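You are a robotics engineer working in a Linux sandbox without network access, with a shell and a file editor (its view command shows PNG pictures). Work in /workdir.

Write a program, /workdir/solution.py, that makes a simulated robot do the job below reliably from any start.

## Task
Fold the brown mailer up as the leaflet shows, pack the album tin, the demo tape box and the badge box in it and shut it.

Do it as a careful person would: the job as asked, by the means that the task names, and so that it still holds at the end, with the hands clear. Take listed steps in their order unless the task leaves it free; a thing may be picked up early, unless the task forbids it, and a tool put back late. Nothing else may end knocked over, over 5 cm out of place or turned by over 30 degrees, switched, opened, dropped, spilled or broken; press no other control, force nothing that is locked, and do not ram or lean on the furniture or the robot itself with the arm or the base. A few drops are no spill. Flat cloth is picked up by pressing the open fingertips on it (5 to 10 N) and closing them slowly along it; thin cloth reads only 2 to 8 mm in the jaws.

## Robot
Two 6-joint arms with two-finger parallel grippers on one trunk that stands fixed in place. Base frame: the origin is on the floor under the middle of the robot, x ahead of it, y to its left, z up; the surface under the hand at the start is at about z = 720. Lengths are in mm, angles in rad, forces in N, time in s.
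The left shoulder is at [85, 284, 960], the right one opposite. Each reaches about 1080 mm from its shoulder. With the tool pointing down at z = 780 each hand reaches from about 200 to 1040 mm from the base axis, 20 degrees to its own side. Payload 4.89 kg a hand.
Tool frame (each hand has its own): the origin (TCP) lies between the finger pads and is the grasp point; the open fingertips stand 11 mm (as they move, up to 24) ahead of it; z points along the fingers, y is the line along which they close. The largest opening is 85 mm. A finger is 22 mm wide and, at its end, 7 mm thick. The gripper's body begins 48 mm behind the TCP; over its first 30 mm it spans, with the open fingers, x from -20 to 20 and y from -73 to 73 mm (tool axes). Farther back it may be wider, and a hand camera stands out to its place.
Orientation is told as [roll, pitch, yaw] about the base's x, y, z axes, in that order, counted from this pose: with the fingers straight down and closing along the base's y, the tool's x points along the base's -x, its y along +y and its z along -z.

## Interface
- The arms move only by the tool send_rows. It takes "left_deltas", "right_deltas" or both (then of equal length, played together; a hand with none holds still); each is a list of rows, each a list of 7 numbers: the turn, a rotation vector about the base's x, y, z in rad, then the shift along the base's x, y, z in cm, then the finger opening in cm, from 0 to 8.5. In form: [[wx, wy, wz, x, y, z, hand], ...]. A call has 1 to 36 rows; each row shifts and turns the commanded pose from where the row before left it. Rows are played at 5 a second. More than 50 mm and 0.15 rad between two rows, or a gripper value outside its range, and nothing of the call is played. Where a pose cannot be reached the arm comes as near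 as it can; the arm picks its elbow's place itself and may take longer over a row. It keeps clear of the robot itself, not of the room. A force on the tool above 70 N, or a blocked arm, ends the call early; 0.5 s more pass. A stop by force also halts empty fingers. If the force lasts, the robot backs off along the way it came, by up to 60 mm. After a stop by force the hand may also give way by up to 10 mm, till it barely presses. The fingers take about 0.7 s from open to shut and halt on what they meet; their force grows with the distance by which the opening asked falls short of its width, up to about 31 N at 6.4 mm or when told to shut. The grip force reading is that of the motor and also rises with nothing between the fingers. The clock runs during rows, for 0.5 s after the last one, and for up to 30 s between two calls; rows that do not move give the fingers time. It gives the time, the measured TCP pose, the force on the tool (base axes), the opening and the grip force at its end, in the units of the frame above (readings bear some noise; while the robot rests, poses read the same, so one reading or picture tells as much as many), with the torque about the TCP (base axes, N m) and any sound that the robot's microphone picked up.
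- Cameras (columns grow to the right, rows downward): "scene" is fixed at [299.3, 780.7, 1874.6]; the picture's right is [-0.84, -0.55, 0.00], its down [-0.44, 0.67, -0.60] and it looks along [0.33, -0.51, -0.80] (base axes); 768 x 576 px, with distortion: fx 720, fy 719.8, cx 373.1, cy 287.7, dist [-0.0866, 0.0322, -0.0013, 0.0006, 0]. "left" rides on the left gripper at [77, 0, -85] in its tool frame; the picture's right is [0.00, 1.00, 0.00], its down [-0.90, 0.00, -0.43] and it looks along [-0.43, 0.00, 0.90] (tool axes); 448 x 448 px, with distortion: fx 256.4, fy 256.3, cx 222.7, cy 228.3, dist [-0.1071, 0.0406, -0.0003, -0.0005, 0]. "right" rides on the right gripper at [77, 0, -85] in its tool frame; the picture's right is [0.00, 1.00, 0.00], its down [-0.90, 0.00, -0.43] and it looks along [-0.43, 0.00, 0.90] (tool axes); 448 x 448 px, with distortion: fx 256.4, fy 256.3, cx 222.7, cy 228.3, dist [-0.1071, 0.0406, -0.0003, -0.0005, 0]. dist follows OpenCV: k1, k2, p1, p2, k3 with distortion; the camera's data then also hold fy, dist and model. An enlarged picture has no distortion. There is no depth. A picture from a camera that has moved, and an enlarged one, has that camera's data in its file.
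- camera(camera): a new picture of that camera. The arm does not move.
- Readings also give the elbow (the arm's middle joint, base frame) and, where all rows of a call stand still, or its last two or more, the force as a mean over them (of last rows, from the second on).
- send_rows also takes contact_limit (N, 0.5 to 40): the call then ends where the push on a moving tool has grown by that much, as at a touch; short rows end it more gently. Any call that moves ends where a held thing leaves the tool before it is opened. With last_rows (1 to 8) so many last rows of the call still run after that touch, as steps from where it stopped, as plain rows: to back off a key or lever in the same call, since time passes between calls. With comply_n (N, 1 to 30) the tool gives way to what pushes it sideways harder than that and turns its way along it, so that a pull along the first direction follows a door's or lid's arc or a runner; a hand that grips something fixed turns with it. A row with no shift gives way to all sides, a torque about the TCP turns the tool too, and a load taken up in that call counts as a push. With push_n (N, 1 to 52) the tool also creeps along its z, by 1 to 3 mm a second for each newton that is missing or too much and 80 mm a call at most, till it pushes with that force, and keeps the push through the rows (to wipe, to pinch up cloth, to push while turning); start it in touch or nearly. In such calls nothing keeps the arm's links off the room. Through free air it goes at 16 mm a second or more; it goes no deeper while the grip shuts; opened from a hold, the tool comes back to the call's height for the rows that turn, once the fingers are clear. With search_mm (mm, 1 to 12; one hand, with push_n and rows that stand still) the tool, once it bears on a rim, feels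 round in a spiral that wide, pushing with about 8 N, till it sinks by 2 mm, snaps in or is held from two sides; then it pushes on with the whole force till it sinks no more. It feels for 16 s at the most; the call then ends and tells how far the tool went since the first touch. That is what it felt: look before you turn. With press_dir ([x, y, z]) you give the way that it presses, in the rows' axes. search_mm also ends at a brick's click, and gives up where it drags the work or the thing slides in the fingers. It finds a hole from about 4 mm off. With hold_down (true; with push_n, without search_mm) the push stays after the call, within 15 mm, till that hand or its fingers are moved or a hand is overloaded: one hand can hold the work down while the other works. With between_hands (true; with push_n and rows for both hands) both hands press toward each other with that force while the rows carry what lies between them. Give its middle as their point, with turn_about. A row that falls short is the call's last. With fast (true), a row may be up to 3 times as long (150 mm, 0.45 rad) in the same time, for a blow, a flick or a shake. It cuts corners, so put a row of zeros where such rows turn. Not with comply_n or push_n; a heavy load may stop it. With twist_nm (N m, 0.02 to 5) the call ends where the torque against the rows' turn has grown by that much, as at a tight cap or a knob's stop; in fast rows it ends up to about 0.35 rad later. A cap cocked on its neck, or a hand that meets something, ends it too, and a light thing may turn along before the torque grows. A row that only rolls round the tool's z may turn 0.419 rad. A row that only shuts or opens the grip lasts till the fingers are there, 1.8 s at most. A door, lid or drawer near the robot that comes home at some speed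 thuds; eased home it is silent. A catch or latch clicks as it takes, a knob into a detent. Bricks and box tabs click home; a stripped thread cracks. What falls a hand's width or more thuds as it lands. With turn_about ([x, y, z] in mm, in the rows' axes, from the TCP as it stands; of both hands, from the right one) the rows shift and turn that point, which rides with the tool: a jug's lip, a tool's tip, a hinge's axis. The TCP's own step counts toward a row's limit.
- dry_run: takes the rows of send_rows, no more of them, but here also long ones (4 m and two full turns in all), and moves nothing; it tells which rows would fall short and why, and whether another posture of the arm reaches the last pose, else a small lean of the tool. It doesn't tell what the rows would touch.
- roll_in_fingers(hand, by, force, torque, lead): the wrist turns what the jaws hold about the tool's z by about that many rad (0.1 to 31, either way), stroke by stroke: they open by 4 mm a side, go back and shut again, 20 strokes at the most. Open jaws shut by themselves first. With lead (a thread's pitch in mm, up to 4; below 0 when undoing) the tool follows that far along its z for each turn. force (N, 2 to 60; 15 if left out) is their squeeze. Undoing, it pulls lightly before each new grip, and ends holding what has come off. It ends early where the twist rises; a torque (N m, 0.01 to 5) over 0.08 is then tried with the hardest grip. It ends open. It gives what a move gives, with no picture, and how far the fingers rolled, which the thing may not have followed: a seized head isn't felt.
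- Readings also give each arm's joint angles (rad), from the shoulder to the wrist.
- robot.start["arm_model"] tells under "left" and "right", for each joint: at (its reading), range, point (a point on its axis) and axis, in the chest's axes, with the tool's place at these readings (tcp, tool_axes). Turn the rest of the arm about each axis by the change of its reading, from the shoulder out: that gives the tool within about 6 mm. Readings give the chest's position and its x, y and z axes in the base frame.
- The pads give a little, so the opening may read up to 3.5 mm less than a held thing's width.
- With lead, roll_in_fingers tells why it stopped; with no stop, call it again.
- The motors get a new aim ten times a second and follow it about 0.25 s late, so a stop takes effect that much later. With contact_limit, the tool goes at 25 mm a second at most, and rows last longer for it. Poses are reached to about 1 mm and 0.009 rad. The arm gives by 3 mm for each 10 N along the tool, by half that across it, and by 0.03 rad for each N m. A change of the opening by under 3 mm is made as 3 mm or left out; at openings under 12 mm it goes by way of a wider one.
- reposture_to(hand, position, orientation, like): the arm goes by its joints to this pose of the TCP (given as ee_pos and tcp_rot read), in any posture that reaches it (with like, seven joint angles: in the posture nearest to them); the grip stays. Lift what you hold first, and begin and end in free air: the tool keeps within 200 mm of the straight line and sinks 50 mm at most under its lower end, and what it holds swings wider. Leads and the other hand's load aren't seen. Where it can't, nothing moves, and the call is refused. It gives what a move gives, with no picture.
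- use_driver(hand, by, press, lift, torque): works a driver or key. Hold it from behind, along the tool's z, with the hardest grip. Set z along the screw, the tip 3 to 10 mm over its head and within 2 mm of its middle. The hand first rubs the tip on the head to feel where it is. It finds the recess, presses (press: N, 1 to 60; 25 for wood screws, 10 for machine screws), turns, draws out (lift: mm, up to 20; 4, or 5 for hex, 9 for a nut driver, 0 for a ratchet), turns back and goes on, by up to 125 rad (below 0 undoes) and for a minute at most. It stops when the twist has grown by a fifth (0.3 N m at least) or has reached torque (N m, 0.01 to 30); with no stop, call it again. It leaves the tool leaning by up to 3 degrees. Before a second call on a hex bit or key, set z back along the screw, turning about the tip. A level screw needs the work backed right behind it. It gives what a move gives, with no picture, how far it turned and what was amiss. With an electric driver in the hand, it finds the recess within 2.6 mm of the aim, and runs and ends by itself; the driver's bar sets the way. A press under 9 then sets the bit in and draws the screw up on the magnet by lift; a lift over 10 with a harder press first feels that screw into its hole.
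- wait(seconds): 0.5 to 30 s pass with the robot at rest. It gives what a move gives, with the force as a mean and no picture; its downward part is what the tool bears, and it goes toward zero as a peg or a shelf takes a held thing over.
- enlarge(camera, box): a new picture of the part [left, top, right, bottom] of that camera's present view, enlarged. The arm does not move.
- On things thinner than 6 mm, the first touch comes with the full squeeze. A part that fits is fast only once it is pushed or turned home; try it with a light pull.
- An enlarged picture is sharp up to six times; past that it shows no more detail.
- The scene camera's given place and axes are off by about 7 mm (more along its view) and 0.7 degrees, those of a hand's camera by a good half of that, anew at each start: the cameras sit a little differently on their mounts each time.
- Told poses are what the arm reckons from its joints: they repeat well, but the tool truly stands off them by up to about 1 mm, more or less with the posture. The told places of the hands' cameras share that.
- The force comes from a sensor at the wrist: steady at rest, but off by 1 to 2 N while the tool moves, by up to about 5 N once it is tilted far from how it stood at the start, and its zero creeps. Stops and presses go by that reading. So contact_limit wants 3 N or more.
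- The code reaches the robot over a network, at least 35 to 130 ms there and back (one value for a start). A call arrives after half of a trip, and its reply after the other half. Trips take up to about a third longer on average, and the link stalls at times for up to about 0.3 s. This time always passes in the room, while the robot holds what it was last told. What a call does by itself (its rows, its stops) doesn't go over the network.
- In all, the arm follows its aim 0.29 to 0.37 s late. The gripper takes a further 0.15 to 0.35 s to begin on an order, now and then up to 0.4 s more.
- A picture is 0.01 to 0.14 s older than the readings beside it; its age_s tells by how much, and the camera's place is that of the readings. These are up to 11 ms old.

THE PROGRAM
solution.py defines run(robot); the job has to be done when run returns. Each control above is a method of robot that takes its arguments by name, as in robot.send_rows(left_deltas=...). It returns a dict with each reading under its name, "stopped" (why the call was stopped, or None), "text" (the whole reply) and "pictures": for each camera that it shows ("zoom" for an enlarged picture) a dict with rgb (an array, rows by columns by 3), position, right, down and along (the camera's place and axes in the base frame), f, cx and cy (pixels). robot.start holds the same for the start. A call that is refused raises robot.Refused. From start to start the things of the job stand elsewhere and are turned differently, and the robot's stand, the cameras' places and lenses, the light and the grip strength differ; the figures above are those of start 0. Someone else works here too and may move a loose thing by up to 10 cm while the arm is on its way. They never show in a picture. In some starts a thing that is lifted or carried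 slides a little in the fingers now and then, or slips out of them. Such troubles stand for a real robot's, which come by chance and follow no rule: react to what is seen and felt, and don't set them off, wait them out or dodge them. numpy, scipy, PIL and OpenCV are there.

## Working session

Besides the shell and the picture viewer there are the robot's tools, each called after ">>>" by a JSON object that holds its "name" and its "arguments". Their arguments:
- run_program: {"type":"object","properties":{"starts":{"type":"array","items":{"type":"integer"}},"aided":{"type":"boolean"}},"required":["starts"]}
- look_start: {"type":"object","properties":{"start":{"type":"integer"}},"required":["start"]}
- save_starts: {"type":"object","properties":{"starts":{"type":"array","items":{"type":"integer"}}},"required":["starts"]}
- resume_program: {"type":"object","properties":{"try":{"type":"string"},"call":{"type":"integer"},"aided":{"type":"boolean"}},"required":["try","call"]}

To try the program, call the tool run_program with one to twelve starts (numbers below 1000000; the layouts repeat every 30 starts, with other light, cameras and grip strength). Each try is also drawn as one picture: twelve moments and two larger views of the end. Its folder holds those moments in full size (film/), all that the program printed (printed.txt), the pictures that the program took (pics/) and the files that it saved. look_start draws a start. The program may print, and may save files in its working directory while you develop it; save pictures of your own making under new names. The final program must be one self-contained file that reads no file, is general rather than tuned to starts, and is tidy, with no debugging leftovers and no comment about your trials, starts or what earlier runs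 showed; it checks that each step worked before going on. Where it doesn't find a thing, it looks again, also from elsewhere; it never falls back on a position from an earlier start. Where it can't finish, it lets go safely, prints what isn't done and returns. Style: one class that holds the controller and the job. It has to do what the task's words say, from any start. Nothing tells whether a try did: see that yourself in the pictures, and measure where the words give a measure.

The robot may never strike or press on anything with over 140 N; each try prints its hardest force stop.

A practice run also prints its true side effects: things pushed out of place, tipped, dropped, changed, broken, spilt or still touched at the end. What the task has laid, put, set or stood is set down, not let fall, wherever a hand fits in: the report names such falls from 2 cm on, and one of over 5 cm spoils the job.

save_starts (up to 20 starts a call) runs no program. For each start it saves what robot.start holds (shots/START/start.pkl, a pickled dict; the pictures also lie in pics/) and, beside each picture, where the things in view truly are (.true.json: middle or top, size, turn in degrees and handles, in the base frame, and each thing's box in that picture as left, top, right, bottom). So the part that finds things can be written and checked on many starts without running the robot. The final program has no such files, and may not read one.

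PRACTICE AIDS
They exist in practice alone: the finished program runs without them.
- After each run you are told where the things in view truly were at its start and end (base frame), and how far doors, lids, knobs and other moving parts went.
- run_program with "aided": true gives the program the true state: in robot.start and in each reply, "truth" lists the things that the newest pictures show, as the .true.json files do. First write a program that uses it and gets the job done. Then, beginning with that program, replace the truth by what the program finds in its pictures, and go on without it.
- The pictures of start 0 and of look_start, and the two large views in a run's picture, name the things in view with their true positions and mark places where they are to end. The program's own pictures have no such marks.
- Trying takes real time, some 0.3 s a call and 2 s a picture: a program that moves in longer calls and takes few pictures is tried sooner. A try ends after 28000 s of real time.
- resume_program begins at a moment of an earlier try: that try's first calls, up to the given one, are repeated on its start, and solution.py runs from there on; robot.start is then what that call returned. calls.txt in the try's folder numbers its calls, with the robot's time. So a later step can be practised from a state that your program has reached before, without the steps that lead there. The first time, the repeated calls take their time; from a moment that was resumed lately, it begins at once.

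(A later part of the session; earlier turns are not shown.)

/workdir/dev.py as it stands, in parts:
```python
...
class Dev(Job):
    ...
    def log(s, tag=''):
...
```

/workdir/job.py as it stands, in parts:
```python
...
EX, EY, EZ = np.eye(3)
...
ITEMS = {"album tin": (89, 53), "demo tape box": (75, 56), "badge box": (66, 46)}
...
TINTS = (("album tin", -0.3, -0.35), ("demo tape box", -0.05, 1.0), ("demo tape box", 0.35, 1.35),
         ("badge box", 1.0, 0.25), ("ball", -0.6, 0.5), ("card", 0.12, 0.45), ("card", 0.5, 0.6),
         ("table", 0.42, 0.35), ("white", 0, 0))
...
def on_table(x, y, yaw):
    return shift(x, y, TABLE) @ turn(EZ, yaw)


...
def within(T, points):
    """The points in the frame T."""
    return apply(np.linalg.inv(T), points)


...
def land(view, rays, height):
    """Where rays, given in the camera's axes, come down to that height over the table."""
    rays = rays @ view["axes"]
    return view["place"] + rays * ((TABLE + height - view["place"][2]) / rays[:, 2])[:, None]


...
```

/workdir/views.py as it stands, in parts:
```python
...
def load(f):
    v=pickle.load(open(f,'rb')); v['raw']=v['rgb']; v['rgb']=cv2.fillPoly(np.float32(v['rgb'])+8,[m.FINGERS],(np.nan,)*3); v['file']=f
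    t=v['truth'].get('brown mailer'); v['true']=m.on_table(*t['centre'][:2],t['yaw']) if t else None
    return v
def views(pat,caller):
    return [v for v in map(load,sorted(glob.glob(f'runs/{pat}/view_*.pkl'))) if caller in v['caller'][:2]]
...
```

```bash
cd /workdir; cat > t22.py <<'E'
import sys,glob,numpy as np,views,job as m
from job import *
from multiprocessing import Pool
def pat(view,name,height,tints=TINTS):
    tint = np.nan_to_num(-np.diff(np.log(cv2.GaussianBlur(view["rgb"], (3, 3), 0))), nan=0.4)
    nearest = np.linalg.norm(tint[:, :, None] - [t[1:] for t in tints], axis=3).argmin(2)
    patch = cv2.morphologyEx(np.uint8([t[0] == name for t in tints])[nearest], cv2.MORPH_CLOSE, np.ones((3, 3)))
    lens = np.array([[view["f"], 0, view["cx"]], [0, view["f"], view["cy"]], [0, 0, 1]])
    for contour in cv2.findContours(patch, cv2.RETR_EXTERNAL, cv2.CHAIN_APPROX_NONE)[0]:
        if cv2.contourArea(contour) > 60:
            rays = cv2.undistortPoints(np.float64(contour), lens, np.array(view["dist"]))[:, 0]
            points = land(view, np.c_[rays, np.ones(len(rays))], height)
            middle, sides, angle = cv2.minAreaRect(np.float32(points[:, :2]))
            M=cv2.drawContours(np.zeros_like(patch),[contour],0,1,-1)>0
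            yield on_table(*middle, angle + 90 * (sides[0] < sides[1])), np.sort(sides)[::-1], cv2.contourArea(np.float32(points[:,:2]))/max(1,np.prod(sides)), patch[M].mean(), np.nanmean(view['rgb'][M])
def one(f):
    v=views.load(f); out=[]
    if v['hand']!='right' or not {'survey','pick'}&set(v['caller'][:2]): return None
    for pose,sides,a,b,c in pat(v,'white',8):
        eye=within(pose,v['place'])-8*EZ
        e=sides-ITEMS['album tin']-16*np.abs(eye[:2])/eye[2]
        if np.abs(e).max()<16 and a*b>0.55: out.append((f[5:],pose[:2,3].round(),e.round(),round(a,2),round(b,2),round(c)))
    return out
if __name__=='__main__':
    R=[r for r in Pool(2).map(one,sorted(glob.glob('runs/0[45]*/view_*.pkl')),8) if r is not None]; print(len(R))
    for r in sorted(sum(R,[]),key=lambda r:-r[3]*r[4])[:22]: print(*r)
E
export OMP_NUM_THREADS=1 OPENBLAS_NUM_THREADS=1; python3 t22.py
```

```text
267
055_start61/view_192.pkl [600.  33.] [-7. -4.] 0.94 1.0 233
055_start61/view_190.pkl [601.  32.] [-6. -5.] 0.9 1.0 224
055_start61/view_178.pkl [604.  28.] [-4. -4.] 0.89 1.0 213
055_start61/view_180.pkl [604.  29.] [-7. -4.] 0.87 1.0 184
055_start61/view_184.pkl [606.  29.] [-3. -3.] 0.86 1.0 215
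055_start73/view_180.pkl [ 953. -477.] [-7. -3.] 0.85 1.0 56
047_start19/view_121.pkl [ 566. -121.] [ -6. -16.] 0.8 1.0 32
043_start10/view_157.pkl [596. 264.] [-0. -7.] 0.93 0.83 49
043_start10/view_155.pkl [598. 261.] [ 1. -5.] 0.94 0.82 47
046_start12/view_019.pkl [ 906. -407.] [-12.   0.] 0.77 1.0 55
047_start12/view_019.pkl [ 907. -405.] [-14.  -0.] 0.77 1.0 54
051_start12/view_019.pkl [ 906. -406.] [-12.   1.] 0.77 1.0 55
055_start73/view_135.pkl [ 556. -150.] [ -5. -14.] 0.78 0.98 34
053_start39/view_017.pkl [ 900. -527.] [-9.  3.] 0.74 1.0 60
055_start73/view_234.pkl [575. -44.] [  8. -13.] 0.8 0.89 200
043_start9/view_168.pkl [ 494. -217.] [-2. 10.] 0.77 0.84 39
046_start13/view_170.pkl [573. -24.] [  7. -12.] 0.74 0.84 169
055_start69/view_019.pkl [ 902. -526.] [-11.  -7.] 0.64 0.96 43
043_start10/view_145.pkl [449. -78.] [ 4. -3.] 0.62 0.98 54
051_start1/view_182.pkl [ 513. -210.] [ -4. -11.] 0.72 0.84 37
053_start41/view_017.pkl [647. 159.] [-16.  -9.] 0.59 1.0 215
053_start46/view_017.pkl [ 908. -529.] [-13.  -5.] 0.62 0.94 52
```

```bash
cd /workdir; ls; wc -l job.py; cat mkfinal.py
```

```text
base.py
dev.py
exp.py
exp_drop.py
exp_full.py
exp_lid.py
final_054.py
full.py
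geo.py
job.py
job_036.py
job_042.py
job_043.py
job_044.py
job_047.py
job_051.py
job_053.py
job_054.py
job_055.py
last.sh
lay.py
lg.sh
log.txt
mk.sh
mkfinal.py
mock.py
mont.py
pics
runs
shots
side.py
solution.py
start0
t1.py
t10.py
t11.py
t12.py
t13.py
t14.py
t15.py
t16.py
t17.py
t18.py
t19.py
t2.py
t20.py
t21.py
t22.py
t3.py
t4.py
t5.py
t6.py
t7.py
t8.py
t9.py
tidy.py
tmp
util.py
views.py
vis.py
1146 job.py
import re, ast, builtins
s = ''.join(l for l in open('job.py') if not re.match(r'\s*self\.(log|seen_pose|seen_item)\(', l))
s += '\n\ndef run(robot):\n    Job(robot).run()\n'
open('solution.py', 'w').write(s)
tree = ast.parse(s)
top = {n.name for n in tree.body if isinstance(n, (ast.FunctionDef, ast.ClassDef))} | {t.id for n in tree.body if isinstance(n, ast.Assign) for x in n.targets for t in ast.walk(x) if isinstance(t, ast.Name)}
loads = [n.id for n in ast.walk(tree) if isinstance(n, ast.Name) and isinstance(n.ctx, ast.Load)]
print('unused top', [t for t in top if t not in loads])
cls = [n for n in tree.body if isinstance(n, ast.ClassDef)][0]
meths = {n.name for n in cls.body if isinstance(n, ast.FunctionDef)}
attrs = [(n.attr, type(n.ctx).__name__) for n in ast.walk(cls) if isinstance(n, ast.Attribute) and isinstance(n.value, ast.Name) and n.value.id == 'self']
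print('unused methods', [m for m in meths if (m, 'Load') not in attrs])
print('unknown attrs', {a for a, c in attrs if a not in meths and (a, 'Store') not in attrs})
imports = {'re', 'product', 'cv2', 'np', 'least_squares', 'Rotation'}
for f in [n for n in tree.body + cls.body if isinstance(n, ast.FunctionDef)]:
    st = {n.id for n in ast.walk(f) if isinstance(n, ast.Name) and isinstance(n.ctx, ast.Store)} | {a.arg for n in ast.walk(f) if isinstance(n, ast.arguments) for a in n.args + n.kwonlyargs + [x for x in (n.vararg, n.kwarg) if x]} | {n.name for n in ast.walk(f) if isinstance(n, (ast.FunctionDef, ast.ExceptHandler)) and n is not f}
    ld = {n.id for n in ast.walk(f) if isinstance(n, ast.Name) and isinstance(n.ctx, ast.Load)}
    a = st - ld - {'_', 'self'}; b = ld - st - top - imports - set(dir(builtins))
    if a or b: print(f.name, 'unused', a, 'undefined', b)
print(len(s.splitlines()), 'lines; max', max(map(len, s.splitlines())))
```

```bash
cd /workdir; sed -n 1,420p job.py
```

```text
"""Folds the brown mailer, packs the three things in it and shuts it.

Poses are 4 x 4 matrices, lengths are in mm and angles in degrees. The mailer's frame has its origin on the table under
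the middle of the base, X toward the right side wall and Y toward the lid.
"""
import re
from itertools import product

import cv2
import numpy as np
from scipy.optimize import least_squares
from scipy.spatial.transform import Rotation

HANDS = ("left", "right")
SIDE = {"left": -1, "right": 1}
OTHER = {"left": "right", "right": "left"}
ARM_FOOT = {"left": np.array([60, 420, 960]), "right": np.array([60, -420, 960])}
CAMERA = (77, 0, -85)
# Where the open fingers show in a hand camera's picture.
FINGERS = np.array([(0, 330), (70, 325), (95, 275), (125, 262), (145, 275), (140, 340), (125, 392), (323, 392),
                    (308, 340), (303, 275), (323, 262), (353, 275), (378, 325), (448, 330), (448, 448), (0, 448)])
EX, EY, EZ = np.eye(3)
DOWN = np.diag([-1.0, 1.0, -1.0])
TABLE = 720.0
ITEMS = {"album tin": (89, 53), "demo tape box": (75, 56), "badge box": (66, 46)}
ITEM_HEIGHT = 16
CARD, DOUBLE_WALL = 3, 10
# Colours, lit and shaded, as log(red / green) and log(green / blue). The last one does not occur in the box.
TINTS = (("album tin", -0.3, -0.35), ("demo tape box", -0.05, 1.0), ("demo tape box", 0.35, 1.35),
         ("badge box", 1.0, 0.25), ("ball", -0.6, 0.5), ("card", 0.12, 0.45), ("card", 0.5, 0.6),
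         ("table", 0.42, 0.35), ("white", 0, 0))
# The right half of the flat blank's outline, from the front wall to the tuck flap.
HALF_BLANK = [(10, -132.7), (90, -132.7), (122, -127.8), (147, -114.3), (147, -62), (166.4, -62), (172.7, -58),
              (245, -55.5), (245, 55.5), (172.7, 58), (166.4, 62), (147, 62), (147, 114.3), (122, 127.8), (90, 130.3),
              (92, 136.6), (103, 140.1), (113, 146.6), (123, 155.6), (135, 168.6), (145.8, 185.6), (145.8, 223.6),
              (82.2, 247.6), (77, 254), (77, 300), (71, 315), (56, 321), (0, 321)]


# Geometry

def sin(deg):
    return np.sin(np.radians(deg))


def cos(deg):
    return np.cos(np.radians(deg))


def unit(v):
    v = np.asarray(v, float)
    return v / np.linalg.norm(v)


def rigid(R=np.eye(3), p=(0, 0, 0)):
    T = np.eye(4)
    T[:3, :3], T[:3, 3] = R, p
    return T


def shift(x=0.0, y=0.0, z=0.0):
    return rigid(p=(x, y, z))


def turn(axis, deg, about=(0, 0, 0)):
    R = Rotation.from_rotvec(unit(axis) * np.radians(deg)).as_matrix()
    return rigid(R, np.asarray(about, float) - R @ about)


def on_table(x, y, yaw):
    return shift(x, y, TABLE) @ turn(EZ, yaw)


def apply(T, points):
    return np.asarray(points, float) @ T[:3, :3].T + T[:3, 3]


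def within(T, points):
    """The points in the frame T."""
    return apply(np.linalg.inv(T), points)


def delta(A, B):
    """Rotation vector (rad) and shift that take pose A to pose B."""
    return np.r_[Rotation.from_matrix(B[:3, :3] @ A[:3, :3].T).as_rotvec(), B[:3, 3] - A[:3, 3]]


def between(A, B, part):
    d = delta(A, B) * part
    return rigid(Rotation.from_rotvec(d[:3]).as_matrix() @ A[:3, :3], A[:3, 3] + d[3:])


def near(A, B, distance, angle):
    d = delta(A, B)
    return np.linalg.norm(d[3:]) < distance and np.degrees(np.linalg.norm(d[:3])) < angle


def box_gap(points, middle, half):
    """Distance of each point from an upright box."""
    return np.linalg.norm(np.maximum(np.abs(points - np.asarray(middle)) - half, 0), axis=-1)


# The hands

def tool(point, z, x, at=(0, 0, 0)):
    """Tool pose with its z and (roughly) its x as given and its own point `at` on `point`."""
    z = unit(z)
    y = unit(np.cross(z, x))
    R = np.c_[np.cross(y, z), y, z]
    return rigid(R, np.asarray(point, float) - R @ at)


def reach(opening):
    """How far the fingertips stand ahead of the TCP."""
    return np.sqrt(57 ** 2 - (opening / 2 - 5.5) ** 2) - 32.8


def poke(point, normal, z, x):
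    """Pose of the shut fingertips, lying against a plane at `point` from the side of its `normal`."""
    T = tool(point, z, x, (0, 0, reach(0)))
    n = T[:3, :3].T @ normal
    return shift(*(np.asarray(normal) * (11 * abs(n[0]) + 7 * abs(n[1])))) @ T


def posture(hand, T):
    """How far the arm is stretched (817 is straight) and how far the wrist is rolled at this pose."""
    wrist = T[:3, 3] - 242 * T[:3, 2] - ARM_FOOT[hand]
    heading = np.arctan2(wrist[1], wrist[0]) - SIDE[hand] * np.arcsin(min(1, 134 / np.hypot(*wrist[:2])))
    out = np.array([np.cos(heading), np.sin(heading), 0])
    link = unit(np.cross(T[:3, 2], np.cross(EZ, out)))
    wrist -= 100 * link
    return np.hypot(wrist @ out, wrist[2]), np.degrees(np.arctan2(link @ T[:3, 1], -link @ T[:3, 0]))


def reachable(hand, T, stretch):
    """The pose, drawn in toward the arm's foot till it stretches the arm no farther than that."""
    while posture(hand, T)[0] > stretch:
        T = shift(*(5 * unit(ARM_FOOT[hand] - T[:3, 3]))) @ T
    return T


def viewpoint(hand, target, heading, height):
    """An upright pose within reach from which the hand's camera looks along `heading` at `target`."""
    ahead = np.array([cos(heading), sin(heading), 0])
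    T = tool(np.array([*target[:2], TABLE + height]) - 0.3 * height * ahead, -EZ, -ahead, CAMERA)
    return reachable(hand, T, 788)


# The mailer's panels, each as the turn from where it lies in the flat blank

def front(angle):
    return turn(-EX, angle, (0, -61.3, 1.5))


def back(angle):
    return turn(EX, angle, (0, 61.3, 1.5))


def ear(wall, side, angle):
    return wall @ turn((0, -side, 0), angle, (90 * side, 0, 1.5))


def lid(wall, lean):
    return back(wall) @ turn(EX, lean - wall, (0, 133.6, 1.5))


def flap(lean, angle):
    return lid(89, lean) @ turn(EX, angle, (0, 254, 1.5))


def lid_grip(wall, lean, at=(-124, 208), skew=0):
    """The left hand's pinch on the lid's wing, or at another place of its left edge."""
    return lid(wall, lean) @ tool((*at, 1.5), (cos(skew), -sin(skew), 0), EY)


# Pictures

def edges(line, height, spacing=4):
    """Points with the directions toward the card, along a line that has the card on its left and its mirror image."""
    found = []
    for a, b in zip(line, line[1:]):
        a, b = np.array([*a, height]), np.array([*b, height])
        count = int(np.linalg.norm(b - a) / spacing)
        found += [(a + (b - a) * (k + 0.5) / count, np.cross(EZ, unit(b - a))) for k in range(count)]
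    return np.vstack([found, np.array(found) * (-1, 1, 1)])


BLANK = edges(HALF_BLANK, 3)
FLAT_BEHIND_FRONT = edges(HALF_BLANK[4:], 3)
FLAT_SIDES = edges(HALF_BLANK[4:12], 3, 2)
FRONT_RIM = edges([(14, -62.3), (84, -62.3)], 73, 2)
RIM = np.vstack([FRONT_RIM, edges([(87, -58.3), (93, -58.3)], 76, 0.4),
                 edges([(94.3, -56), (94.3, 56)], 76, 2), edges([(85.2, 56), (85.2, -56)], 76, 2)])
FLAT_WINGS = edges(HALF_BLANK[15:20], 3, 2)
SHUT_LID = edges([(82.3, -55), (82.3, 20)], 76, 2)


def mounted(view, error):
    """The view corrected for its camera's mount: three turns and three shifts in the camera's own axes."""
    axes = Rotation.from_rotvec(np.radians(error[:3])).as_matrix() @ view["told axes"]
    return dict(view, axes=axes, place=view["position"] + error[3:] @ view["told axes"])


def sample(view, points):
    """The picture's lightness at a grid of points, NaN where they do not show."""
    q = (points - view["place"]) @ view["axes"].T
    xy = q[..., :2] / np.maximum(q[..., 2:], 1)
    r2 = np.minimum((xy ** 2).sum(-1, keepdims=True), 2)
    pixels = xy * (1 + view["dist"][0] * r2 + view["dist"][1] * r2 ** 2) * view["f"] + (view["cx"], view["cy"])
    return cv2.remap(view["rgb"][..., 1], np.float32(pixels), None, cv2.INTER_LINEAR, borderValue=np.nan)


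def land(view, rays, height):
    """Where rays, given in the camera's axes, come down to that height over the table."""
    rays = rays @ view["axes"]
    return view["place"] + rays * ((TABLE + height - view["place"][2]) / rays[:, 2])[:, None]


def search(view, model, guess, spread, turns, step):
    """The pose within `spread` and `turns` of the guess at which most of the model lies on edges in the picture."""
    size, span = int(np.linalg.norm(model[:, 0, :2], axis=1).max() / step) + 2, int(spread / step)
    x, y = np.meshgrid(*[np.arange(-size - span, size + span + 1) * step] * 2)
    top = np.log(sample(view, apply(guess, np.dstack([x, y, np.full(x.shape, model[:, 0, 2].mean())]))))
    slope = np.nan_to_num(np.dstack(np.gradient(top)[::-1]))
    slope = cv2.GaussianBlur(slope / (np.linalg.norm(slope, axis=2, keepdims=True) + 0.15), None, 1.0)
    best = (-np.inf,)
    for angle in range(-turns, turns + 1, 3):
        turned = apply(turn(EZ, angle), model)[..., :2]
        pattern = np.zeros((2 * size + 1, 2 * size + 1, 2), np.float32)
        column, row = np.round(turned[:, 0] / step + size).astype(int).T
        np.add.at(pattern, (row, column), turned[:, 1])
        _, score, _, at = cv2.minMaxLoc(cv2.matchTemplate(slope, pattern, cv2.TM_CCORR))
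        if score > best[0]:
            best = (score, guess @ shift(*((np.array(at) - span) * step)) @ turn(EZ, angle))
    return best[1]


def trace(view, model, pose, width):
    """The model's points whose edge shows within `width`, the rays to those edges, and how many points are in view."""
    offsets = np.arange(-width - 2, width + 2.1, 0.25)
    points = apply(pose, model[:, :1] + offsets[:, None] * model[:, 1:])
    profile = sample(view, points)
    seen = np.isfinite(profile).all(1)
    profile = np.nan_to_num(profile)
    rise = cv2.GaussianBlur(profile[:, 8:] - profile[:, :-8], (9, 1), 0)
    rows, peak = np.arange(len(model)), rise.argmax(1)
    good = seen & (peak > 3) & (peak < rise.shape[1] - 4) & (rise[rows, peak] > 0.1 * profile[rows, peak])
    return model[good], (points[rows, peak + 4][good] - view["place"]) @ view["axes"].T, int(seen.sum())


def shows(view, model, pose, share=0.65):
    """Whether that share of the model's edges shows at that pose."""
    return len(trace(view, model, pose, 2.5)[0]) > share * len(model)


def patches(view, name, height, tints=TINTS):
    """The rectangles around the patches of that colour, taken to lie at `height`: their poses and sides."""
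    tint = np.nan_to_num(-np.diff(np.log(cv2.GaussianBlur(view["rgb"], (3, 3), 0))), nan=0.4)
    nearest = np.linalg.norm(tint[:, :, None] - [t[1:] for t in tints], axis=3).argmin(2)
    patch = cv2.morphologyEx(np.uint8([t[0] == name for t in tints])[nearest], cv2.MORPH_CLOSE, np.ones((3, 3)))
    lens = np.array([[view["f"], 0, view["cx"]], [0, view["f"], view["cy"]], [0, 0, 1]])
    for contour in cv2.findContours(patch, cv2.RETR_EXTERNAL, cv2.CHAIN_APPROX_NONE)[0]:
        if cv2.contourArea(contour) > 60:
            rays = cv2.undistortPoints(np.float64(contour), lens, np.array(view["dist"]))[:, 0]
            points = land(view, np.c_[rays, np.ones(len(rays))], height)
            middle, sides, angle = cv2.minAreaRect(np.float32(points[:, :2]))
            yield on_table(*middle, angle + 90 * (sides[0] < sides[1])), np.sort(sides)[::-1]


def spot(view, name, height=ITEM_HEIGHT / 2):
    """The pose of that item, with its middle at that height, if the picture shows all of it."""
    best = (14, None)
    for pose, sides in patches(view, name, height):
        eye = within(pose, view["place"]) - height * EZ
        error = np.abs(sides - ITEMS[name] - ITEM_HEIGHT * np.abs(eye[:2]) / eye[2]).max()
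        if error < best[0]:
            best = (error, pose)
    return best[1]


def inside(view, name, box, level):
    """Whether the picture shows that item in the box, on top of `level` others."""
    return any(np.all(np.abs(within(box, pose[:3, 3])[:2]) < (70, 45)) and np.prod(sides) > 0.4 * np.prod(ITEMS[name])
               for pose, sides in patches(view, name, (level + 1) * ITEM_HEIGHT, TINTS[:-1]))


class Job:
    def __init__(self, robot):
        self.robot = robot
        self.last = robot.start
        self.pose = {h: self.measured(h) for h in HANDS}
        self.grip = {h: min(85.0, self.last[h + "_width"]) for h in HANDS}
        self.mount = {h: np.zeros(6) for h in HANDS}
        self.box = on_table(720, 200, -90)  # the mailer; until it is seen, only where the search begins
        self.hold = None  # the holding hand in the mailer's frame
        self.edge = None  # x of the table's front edge
        self.items = {}
        self.ball = None
        self.clicks = 0

    def run(self):
        steps = (("laying the blank ready", self.lay_out), ("the front and back walls", self.fold_walls),
                 ("the side walls", self.fold_sides), ("packing", self.pack_all),
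                 ("the lid's flap and wings", self.fold_lid), ("shutting the lid", self.shut))
        for k, (_, step) in enumerate(steps):
            try:
                step()
            except Exception as trouble:
                print(f"Stopped: {trouble}. Not done: {', '.join(name for name, _ in steps[k:])}.")
                return self.withdraw()
        print("The mailer is folded, packed and shut.")

    # Moving

    def note(self, reply):
        self.last = reply
        self.clicks += str(reply.get("heard")).count("click")
        return reply

    def measured(self, hand):
        R = Rotation.from_euler("xyz", self.last[hand + "_tcp_rot"]).as_matrix()
        return rigid(R @ DOWN, self.last[hand + "_ee_pos"])

    def move(self, paths, step=45.0, spin=0.14, resumes=6, **options):
        """Plays {hand: [(pose, opening), ...]}, None for what stays. Tells whether a touch ended it.

        It goes on where the card has only left the fingertips or a way point lies out of reach.
        """
        track = {h: [(self.pose[h], self.grip[h])] for h in paths}
        for k in range(max(len(path) for path in paths.values())):
            legs = {}
            for h, path in paths.items():
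                (A, g0), (B, g1) = track[h][-1], path[k] if k < len(path) else (None, None)
                legs[h] = (A, A if B is None else B, g0, g0 if g1 is None else g1)
            lengths = [np.linalg.norm(delta(A, B).reshape(2, 3), axis=1) / (spin, step) for A, B, _, _ in legs.values()]
            n = max(1, int(np.ceil(np.max(lengths) - 1e-6)))
            for h, (A, B, g0, g1) in legs.items():
                track[h] += [(between(A, B, i / n), g0 + (g1 - g0) * i / n) for i in range(1, n + 1)]
        count = len(next(iter(track.values())))
        for first in range(1, count, 36):
            rows = {h + "_deltas": [] for h in paths}
            for h in paths:
                for T, opening in track[h][first:first + 36]:
                    row = delta(self.pose[h], T)
                    rows[h + "_deltas"].append([float(v) for v in (*row[:3], *(row[3:] / 10), opening / 10)])
                    self.pose[h], self.grip[h] = T, opening
            stopped = self.note(self.robot.send_rows(**rows, **options))["stopped"]
            harmless = r"row (\d+).*left the tool" if stopped else r"out of reach.*?rows? (\d+)"
            cut = re.search(harmless, stopped or self.last["text"])
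            if stopped or cut:
                self.pose.update({h: self.measured(h) for h in paths})
            if cut:
                rest = first + int(cut.group(1)) - bool(stopped)
                if rest < count and resumes:
                    return self.move({h: track[h][rest:] for h in paths}, step, spin, resumes - 1, **options)
                break
            if stopped:
                self.need("contact_limit" in options, stopped)
                return True
        for h in paths:
            self.need(near(self.measured(h), track[h][-1][0], 35, 20), f"the {h} arm does not get where it should")
        return False

    def go(self, hand, *path, **options):
        return self.move({hand: list(path)}, **options)

    def fly(self, hand, *path):
        """A move that ends in free air, where the reading tells the commanded pose again, which every touch upsets."""
        self.go(hand, *path, (None, None), (None, None))
        self.pose[hand] = self.measured(hand)

    def lift(self, hand, height):
        self.fly(hand, (shift(z=height) @ self.pose[hand], None))

    def travel(self, hand, goal, opening=None, height=0):
        """Moves over to `goal`, no lower than `height` on the way, rolling the wrist the way that its range allows."""
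        ends = [shift(z=max(0, TABLE + height - T[2, 3])) @ T for T in (self.pose[hand], goal)]
        rolls = [posture(hand, T)[1] for T in ends]
        plain = [T @ turn(EZ, -roll) for T, roll in zip(ends, rolls)]
        way = [between(*plain, k) @ turn(EZ, np.interp(k, (0, 1), rolls)) for k in (0.25, 0.5, 0.75)]
        self.fly(hand, *[(reachable(hand, T, 811), opening) for T in (ends[0], *way, ends[1])], (goal, opening))

    def rest(self, hand, opening=None, height=0):
        """Takes the hand to its waiting place beside the mailer."""
        self.travel(hand, self.box @ tool((SIDE[hand] * 235, -50, 170), -EZ, -EY), opening, height)

    def pinch(self, hand, thickness):
        """Shuts the fingers and tells whether they hold something that thick."""
        self.go(hand, (None, 0))
        self.log(f"pinch {hand} {self.last[hand + '_width']} {self.last[hand + '_finger_force']}")
        return self.holds(hand, thickness)

    def holds(self, hand, thickness):
        return max(1.0, thickness - 4) < self.last[hand + "_width"] < thickness + 4

    def let_go(self, hand, opening=30, away=60):
        self.go(hand, (None, opening))
        self.fly(hand, (reachable(hand, self.pose[hand] @ shift(z=-away), 815), None))

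    def carry(self, box):
        """The holding hand's waypoint that puts the mailer at `box`."""
        return box @ self.hold, None

    def withdraw(self):
        """Puts down what an upright hand carries, opens both hands and takes them clear."""
        for hand in HANDS:
            try:
                self.pose[hand] = self.measured(hand)
                if self.grip[hand] == 0 and self.last[hand + "_width"] > 30:
                    self.go(hand, (shift(z=TABLE - self.pose[hand][2, 3]) @ self.pose[hand], None), contact_limit=4)
                self.let_go(hand, min(85, self.last[hand + "_width"] + 50), 90)
            except (RuntimeError, self.robot.Refused) as trouble:
                print(f"The {hand} hand may not be clear: {trouble}.")

    @staticmethod
    def need(worked, complaint):
        if not worked:
            raise RuntimeError(complaint)

    def insist(self, complaint, step, *arguments):
        """Repeats a step till it tells that it has worked."""
```

```bash
cd /workdir; sed -n 420,800p job.py
```

```text
        """Repeats a step till it tells that it has worked."""
        self.need(any(step(*arguments) for _ in range(3)), complaint)

    # Looking

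    def look(self, hand):
        """A picture from the hand's camera, with the open fingers blanked out."""
        view = dict(self.robot.camera(camera=hand)["pictures"][hand], hand=hand)
        view["rgb"] = cv2.fillPoly(np.float32(view["rgb"]) + 8, [FINGERS], (np.nan,) * 3)
        view["told axes"] = np.array([view["right"], view["down"], view["along"]])
        return mounted(view, self.mount[hand])

    def look_from(self, hand, pose, height=0):
        self.travel(hand, pose, 85, height)
        return self.look(hand)

    def match(self, views, model, pose, calibrate=False, share=0.45):
        """Fits the model's edges to the pictures, if asked with the cameras' mounts. None where they do not agree."""
        mount = np.r_[self.mount["left"], self.mount["right"]]
        doubt = np.tile(np.repeat((0.3, 2.5), 3), 2)

        def corrected(view, mounts):
            return mounted(view, mounts.reshape(2, 6)[HANDS.index(view["hand"])])

        def gaps(x):
            T = pose @ shift(*x[:2]) @ turn(EZ, x[2])
            fitted = [corrected(view, x[3:] if calibrate else mount) for view in views]
            return [((within(T, land(view, rays, points[:, 0, 2])) - points[:, 0]) * points[:, 1]).sum(1)
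                    for view, (points, rays, _) in zip(fitted, traces)]

        def misfit(x):
            """A single edge point counts little, as their errors go together, and a stray one less."""
            softened = np.arcsinh(np.concatenate(gaps(x)) * 6 / width) * width / 6
            return np.r_[softened / 4, x[:3] / 200, x[3:] / doubt[:len(x) - 3]]

        for width in (14, 8, 4, 3) if calibrate else (6, 4, 3) if mount.any() else (14, 8):
            traces = [trace(corrected(view, mount), model, pose, width) for view in views]
            x = least_squares(misfit, np.r_[0, 0, 0, mount][:15 if calibrate else 3]).x
            agreeing = [int(np.sum(np.abs(gap) < width / 2)) for gap in gaps(x)]
            pose = pose @ shift(*x[:2]) @ turn(EZ, x[2])
            mount = x[3:] if calibrate else mount
        self.seen_pose(pose, f"{agreeing}/{[t[2] for t in traces]}" + (f" {mount.round(1)}" if calibrate else ""))
        if sum(agreeing) < 50 or any(count < share * seen for count, (_, _, seen) in zip(agreeing, traces)):
            return None
        self.mount = dict(zip(HANDS, mount.reshape(2, 6)))
        return pose

    def locate(self, view, model, spread=130, turns=45, step=2, share=0.45):
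        """Takes the mailer's pose from the picture and tells whether it shows there."""
        pose = self.match([view], model, search(view, model, self.box, spread, turns, step), share=share)
        if pose is not None:
            self.box = pose
        return pose is not None

    def note_things(self, view):
        for name in ITEMS:
            pose = spot(view, name)
            if pose is not None:
                self.items[name] = pose
        for pose, sides in patches(view, "ball", 35):
            if 25 < sides[0] < 75:
                self.ball = pose[:3, 3]

    def find_blank(self, model=BLANK, turns=180, share=0.45):
        for target in (apply(self.box, (0, 60, 0)), (700, 50), (700, 350), (750, -150)):
            view = self.look_from("left", viewpoint("left", target, 0, 400), 290)
            if self.locate(view, model, 220, turns, 4, share):
                return
        raise RuntimeError("the mailer is not to be seen")

    def calibrate(self):
        """Looks at the flat blank from several sides, which tells its pose and how the cameras sit on the hands."""
        for _ in range(3):
            middle = apply(self.box, (0, 50, 0))
            views = [self.look_from("left", viewpoint("left", middle + y * EY, heading, height), 200)
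                     for y, heading, height in ((0, -100, 300), (0, 0, 400), (0, 90, 330), (160, 0, 400))]
            self.travel("left", tool((560, 480, TABLE + 250), -EZ, -EX))
            views += [self.look_from("right", viewpoint("right", middle + y * EY, heading, height), 180)
                      for y, heading, height in ((0, 10, 270), (0, 105, 330), (-280, 0, 400))]
            pose = self.match(views, BLANK, self.box, calibrate=True)
            if pose is not None:
                self.box = pose
                return
            self.find_blank()
        raise RuntimeError("the pictures of the blank do not agree")

    def survey(self, names):
        """Looks over the right part of the table till these items have been seen."""
        targets = [self.items.pop(name)[:3, 3] for name in names if name in self.items]
        for target, heading in product((*targets, (760, -120), (930, -50), (720, -300), (800, 100)), (0, 50)):
            self.note_things(self.look_from("right", viewpoint("right", target, heading, 400), 290))
            if all(name in self.items for name in names):
                return True
        return False

    def find_box(self):
        """Finds the folded box by its rim, from above with the left hand. Gives the picture."""
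        for x, y, height in ((0, 45, 290), (0, 30, 340), (-70, 45, 340), (70, 45, 340)):
            view = self.look_from("left", self.box @ tool((x, y, height), -EZ, -EY), 290)
            if self.locate(view, RIM):
                return view
        raise RuntimeError("the box is not to be seen")

    # Laying the blank at the table's edge

    def lay_out(self):
        self.travel("right", viewpoint("right", (700, -250), 0, 400), 85, 250)
        self.find_blank()
        self.calibrate()
        self.survey(ITEMS)
        self.feel_edge()
        stumbles = 0
        for _ in range(12):
            self.find_blank()
            plan = self.plan_slide()
            if not self.arrived(plan):
                stumbles += self.slide_blank(plan, 1.2 - min(stumbles, 2))
            elif self.hold_base():
                return
            self.travel("right", viewpoint("right", (700, -150), 0, 300), 85, 120)
        raise RuntimeError("the blank does not come to the table's edge")

    def feel_edge(self):
        def tip(x, height):
            return tool((x, -200, TABLE + height), -EZ, -EX, (11, 0, reach(0))), 0

        self.travel("right", *tip(385, 80))
        self.go("right", tip(385, -10))
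        self.need(self.go("right", tip(680, -10), step=20, contact_limit=5), "the table's edge is not to be felt")
        self.edge = self.pose["right"][0, 3] + 11
        self.log(f"edge {self.edge:.0f}")
        self.go("right", tip(self.edge - 45, -10), tip(self.edge - 45, 150))

    def item_gap(self, points):
        """How near the points come to any item that lies on the table."""
        return min([box_gap(within(pose, points), (0, 0, 0), (*np.divide(ITEMS[name], 2), ITEM_HEIGHT)).min()
                    for name, pose in self.items.items()], default=100)

    def plan_slide(self):
        """The blank's way, clear of the items, to a place where its front wall hangs over the table's edge."""
        x = np.clip(665, self.edge + 64, self.edge + 88)
        plans = []
        for y, swerve in product(range(235, 326, 10), (0, 25, 50)):
            way = self.slide_path(on_table(x, y, -90), swerve)
            crowding = sum(max(0, 10 - self.item_gap(apply(T, BLANK[::3, 0]))) for T in way[1:])
            plans.append((abs(y - 255) + swerve / 2 + 8 * crowding - 30 * self.arrived(way), way))
        return min(plans, key=lambda plan: plan[0])[1]

    def arrived(self, way):
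        return near(self.box, way[-1], 13, 3.5)

    def slide_path(self, goal, swerve=0):
        """A way to `goal` that may swerve to the left. A long turn is made farther in, where both arms reach well."""
        angle = np.degrees(abs(delta(self.box, goal)[2]))
        start, end, inner = self.box[:3, 3], goal[:3, 3], goal[:3, 3] + (690 - goal[0, 3], -40, 0)
        knots = {0: start, 20 / angle: inner, 1 - 35 / angle: inner, 1: end} if angle > 56 else {0: start, 1: end}
        way = []
        for part in np.linspace(0, 1, int(10 + angle / 8)):
            place = [np.interp(part, list(knots), axis) for axis in zip(*knots.values())]
            way.append(shift(y=swerve * sin(180 * part)) @ rigid(between(self.box, goal, part)[:3, :3], place))
        return way

    def choose_cage(self, plan):
        """Two opposite inner corners of the blank and as much of its way as the arms reach, else a way inward."""
        ways = ((plan, 0), (self.slide_path(rigid(self.box[:3, :3], (680, 200, TABLE))), 50))
        best = (-np.inf,)
        for x, y, (stretch, strain), (way, detour) in product((-154, 154), (73, -73), ((890, 0), (913, 15)), ways):
            spots = {h: -SIDE[h] * np.array([x, y, 0]) for h in HANDS}
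            count = 0
            for T in way:
                at = {h: apply(T, spots[h]) for h in HANDS}
                crossed = at["left"][1] < at["right"][1] - 70
                if crossed or any(np.hypot(*(at[h] - ARM_FOOT[h])[:2]) > stretch for h in HANDS):
                    break
                count += 1
            cramped = self.item_gap(apply(self.box, [spot + 12 * np.sign(spot) for spot in spots.values()])) < 16
            score = count - strain - detour - 30 * cramped
            if count > 1 and score > best[0]:
                best = (score, spots, way[:count])
        self.need(len(best) > 1, "the blank lies out of reach")
        return best[1:]

    def slide_blank(self, plan, depth):
        """Cages the flat blank between the fingertips and slides it along the plan. Tells whether they stumbled."""
        spots, way = self.choose_cage(plan)
        halfway = way[len(way) // 2]
        facing = {h: min(-EY, EY, key=lambda x: abs(posture(h, halfway @ tool(spots[h], -EZ, x))[1])) for h in HANDS}

        def floor(hand):
            """The fingertips graze the table, unless they have to come back on to it over its edge."""
            x = np.array([apply(T, spots[hand])[0] for T in way]) - self.edge
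            return 1.5 if np.any((x[:-1] < -4) & (x[1:] > np.maximum(x[:-1], -20))) else -depth

        def tip(hand, T, gap, height=0):
            point = spots[hand] + np.sign(spots[hand]) * gap + (floor(hand) + height) * EZ
            return T @ tool(point, -EZ, facing[hand], (0, 0, reach(0))), 0

        if not self.stays([self.look_from(h, tip(h, way[0], 9, 90)[0], 120) for h in HANDS]):
            return False
        self.move({h: [tip(h, way[0], 9, 90)] * 3 + [tip(h, way[0], 9, 9)] for h in HANDS})
        self.move({h: [tip(h, way[0], 9)] * 2 for h in HANDS}, step=5)
        self.log("caged")
        paths = {h: [*[tip(h, T, 3) for T in way], tip(h, way[-1], 7)] for h in HANDS}
        stumbled = self.move(paths, step=8, spin=0.05, contact_limit=20)
        self.log("slid")
        self.move({h: [(shift(z=90) @ self.pose[h], 0)] for h in HANDS})
        self.box = self.box if stumbled else way[-1]
        return stumbled

    def stays(self, views):
        """Whether the flat blank still lies as it was seen."""
        pose = self.match(views, BLANK, self.box, share=0.3)
        return pose is not None and near(self.box, pose, 6, 2.5)

    def hold_base(self):
        """Presses the base down with the left hand and tells whether the blank has stayed in its place."""
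        self.rest("right", 85, 120)
        self.press_base()
        if self.stays([self.look("right")]):
            return True
        self.lift("left", 130)
        return False

    def press_base(self):
        hold = self.box @ poke((20, 30, 3), EZ, (0, -sin(28), -cos(28)), -EY)
        self.travel("left", shift(z=60) @ hold, 0)
        self.go("left", (shift(z=3) @ hold, 0))
        self.go("left", *[(None, None)] * 5, push_n=20, press_dir=[0, 0, -1], hold_down=True)
        self.pose["left"] = self.measured("left")
        self.log("pressed")

    # The walls

    def fold_walls(self):
        self.insist("the front wall does not stand", self.fold_front)
        self.insist("the back wall does not fold", self.fold_back)
        if not self.hold_lid():
            self.regain("left")

    def fold_front(self):
        """Scoops up the overhanging front wall, bends it so far over that it springs back upright, and takes it."""
        def stick(angle, radius=58, off=(0, 0, 0)):
            T = front(angle)
            point = apply(T, (32, -61.3 - radius, 0))
            return self.box @ shift(*off) @ poke(point, -T[:3, 2], (0, sin(40), -cos(40)), -EY), 0

        self.fly("right", stick(-5, 68, (160, -35, 50)), stick(-5, 68, (100, -35, 0)), stick(-5, 68, (0, -35, 0)))
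        self.go("right", stick(-2, 68), step=12)
        self.go("right", *[stick(a, np.interp(a, (0, 70), (68, 57))) for a in range(8, 129, 12)])
        stopped = self.go("right", *[stick(a) for a in (*range(132, 184, 3), 183)], contact_limit=40)
        self.log("front")
        self.go("right", *[stick(a) for a in range(165, 64, -20)], stick(55, 58, (25, 0, 50)))
        self.log("rest")
        if not stopped and self.take_front():
            self.lift("left", 130)
            return True
        self.lift("left", 60)
        self.press_base()
        return False

    def take_front(self):
        self.hold = front(84) @ tool((50, -116, 1.5), (-sin(25), cos(25), 0), EX)
        self.fly("right", (self.box @ self.hold @ shift(z=-55), 40))
        self.go("right", self.carry(self.box))
        if self.pinch("right", CARD):
            return True
        self.let_go("right")
        return False

    def retake_front(self, flat_part):
        """Finds the mailer again after it has slipped in the fingers and takes it by its front wall."""
        self.rest("right", 85)
        self.find_blank(flat_part, 30, 0.3)
        self.need(self.take_front(), "the front wall is not in the fingers")

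    def fold_back(self):
        """The right hand tips the blank, so that the left one can take the lid's wing and bend the back wall over."""
        def rolled(deg):
            return self.box @ turn(EY, deg, (147, 0, 0))

        wing = rolled(22) @ lid_grip(0, 0)
        ready = wing @ shift(z=-60)
        self.fly("left", (self.box @ tool((-170, 120, 200), (1, 0, -1), (1, 0, 1)), 70), (shift(z=30) @ ready, 70))
        self.go("right", self.carry(rolled(22)), spin=0.08)
        self.log("rolled")
        self.go("left", (ready, 70), (wing, None))
        if not self.pinch("left", CARD):
            self.let_go("left", 70)
            self.go("right", self.carry(self.box), spin=0.08)
            self.let_go("right")
            self.retake_front(FLAT_BEHIND_FRONT)
            return False
        way = [(rolled(np.interp(a, (10, 80), (22, 0))), lid_grip(a, np.interp(a, (0, 80, 140), (0, 80, 98))))
               for a in range(10, 141, 10)]
        self.move({"left": [(box @ grip, None) for box, grip in way], "right": [self.carry(box) for box, _ in way]})
        self.log("back")
        self.go("left", *[(self.box @ lid_grip(*angles), None) for angles in ((125, 92), (110, 86), (92, 82))])
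        self.go("left", (None, 18))
        self.go("left", (self.box @ lid_grip(92, 82, (-112, 240), 8), None))
        return True

    def hold_lid(self):
        """Holds the back wall up by the lid's corner, which is in the left hand's jaws, and frees the right hand."""
        self.go("left", (self.box @ lid_grip(92, 82, (-80, 250), 12), None))
        if self.pinch("left", CARD):
            self.go("left", (shift(z=-8) @ self.pose["left"], None), step=2, contact_limit=4)
        self.hold = np.linalg.inv(self.box) @ self.pose["left"]
        self.let_go("right")
        self.log("level")
        return self.holds("left", CARD)

    def hold_wall(self):
        self.hold = self.astride("right", 45)
        self.need(self.pinch("right", DOUBLE_WALL), "the right wall is not in the fingers")

    def regain(self, holder):
        """Lets the mailer settle after it has slipped in the holder's fingers and takes hold of it anew."""
        if holder == "right":
            self.go("right", (None, 40), *[(None, None)] * 3)
            return self.hold_wall()
        self.rest("right", 85)
        self.let_go("left", 70, 90)
        self.retake_front(FLAT_SIDES)
        corner = self.box @ lid_grip(60, 47, (-80, 250), 12)
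        self.travel("left", corner @ shift(z=-90), 85, 290)
        self.go("left", (corner, None), (None, 18))
        self.need(self.hold_lid(), "the lid is not in the fingers")

    def fold_sides(self):
        self.insist("the right ears do not fold", self.fold_ears, "right")
        self.insist("the right wall does not fold", self.fold_side, "right", 147)
        self.hold_wall()
        self.let_go("left")
        self.insist("the left ears do not fold", self.fold_ears, "left")
        self.insist("the left wall does not fold", self.fold_side, "left", 95)
        self.lift("left", 85)
        self.rest("left", 85)
        self.park()

    def park(self):
        """Brings the box wholly on to the table, within the right hand's reach, and lets it go."""
        x = max(self.box[0, 3], self.edge + 85)
        leftmost = ARM_FOOT["right"][1] + np.sqrt(890 ** 2 - (x - ARM_FOOT["right"][0]) ** 2)
        place = on_table(x, min(self.box[1, 3], leftmost), -90)
        self.go("right", self.carry(shift(z=1) @ place), self.carry(place), step=10)
        self.box = place
        self.let_go("right", 20, 85)

    def fold_ears(self, hand):
        """Bends both ears of a side far over. The first front ear takes more, as its wall still gives way."""
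        s, holder = SIDE[hand], OTHER[hand]

        def stick(angle, off=(0, 0, 0)):
            T = ear(wall, s, angle)
            radius, height = np.interp(angle, (0, 60), (48, 42)), np.interp(angle, (-60, 70), (25, 17))
            skew = np.interp(angle, (-60, 90), (-20, 20))
            z = (-s * cos(40) * cos(skew), row * cos(40) * sin(skew), -sin(40))
            point = apply(T, (s * (90 + radius), row * (61.3 + height), 0))
            return self.box @ shift(*off) @ poke(point, -T[:3, 2], z, -EY), 0

        start = (200, -20, 130) if hand == "right" else (-230, 60, 130)
        self.fly(hand, (self.box @ tool(start, (-s * cos(40), 0, -sin(40)), -EY), 0))
        for wall, row, least, most in ((back(90), 1, -20, 172), (front(83), -1, -60, 180 + 6 * s)):
            self.go(hand, stick(least, (s * 70, row * 25, 25)), stick(least, (0, row * 12, 0)),
                    *[stick(a) for a in (*range(least + 10, 151, 20), 160, most - 5, most, most)])
            self.log("ear")
            self.go(hand, *[stick(a) for a in (145, 120, 95, 70)], stick(70, (s * 70, 0, 25)))
            self.log("ear rest")
        if hand == "right":
            self.push_front()
        if self.holds(holder, CARD if holder == "left" else DOUBLE_WALL) and self.feel_ears(hand):
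            return True
        self.regain(holder)
        return False

    def push_front(self):
        """Sets the front wall upright again, which bending its first ear has pulled out."""
        def stick(angle, off=(0, 0, 0)):
            T = front(angle)
            return self.box @ shift(*off) @ poke(apply(T, (60, -120, 0)), -T[:3, 2], (-0.5, 0.5, -0.7), -EY), 0
```

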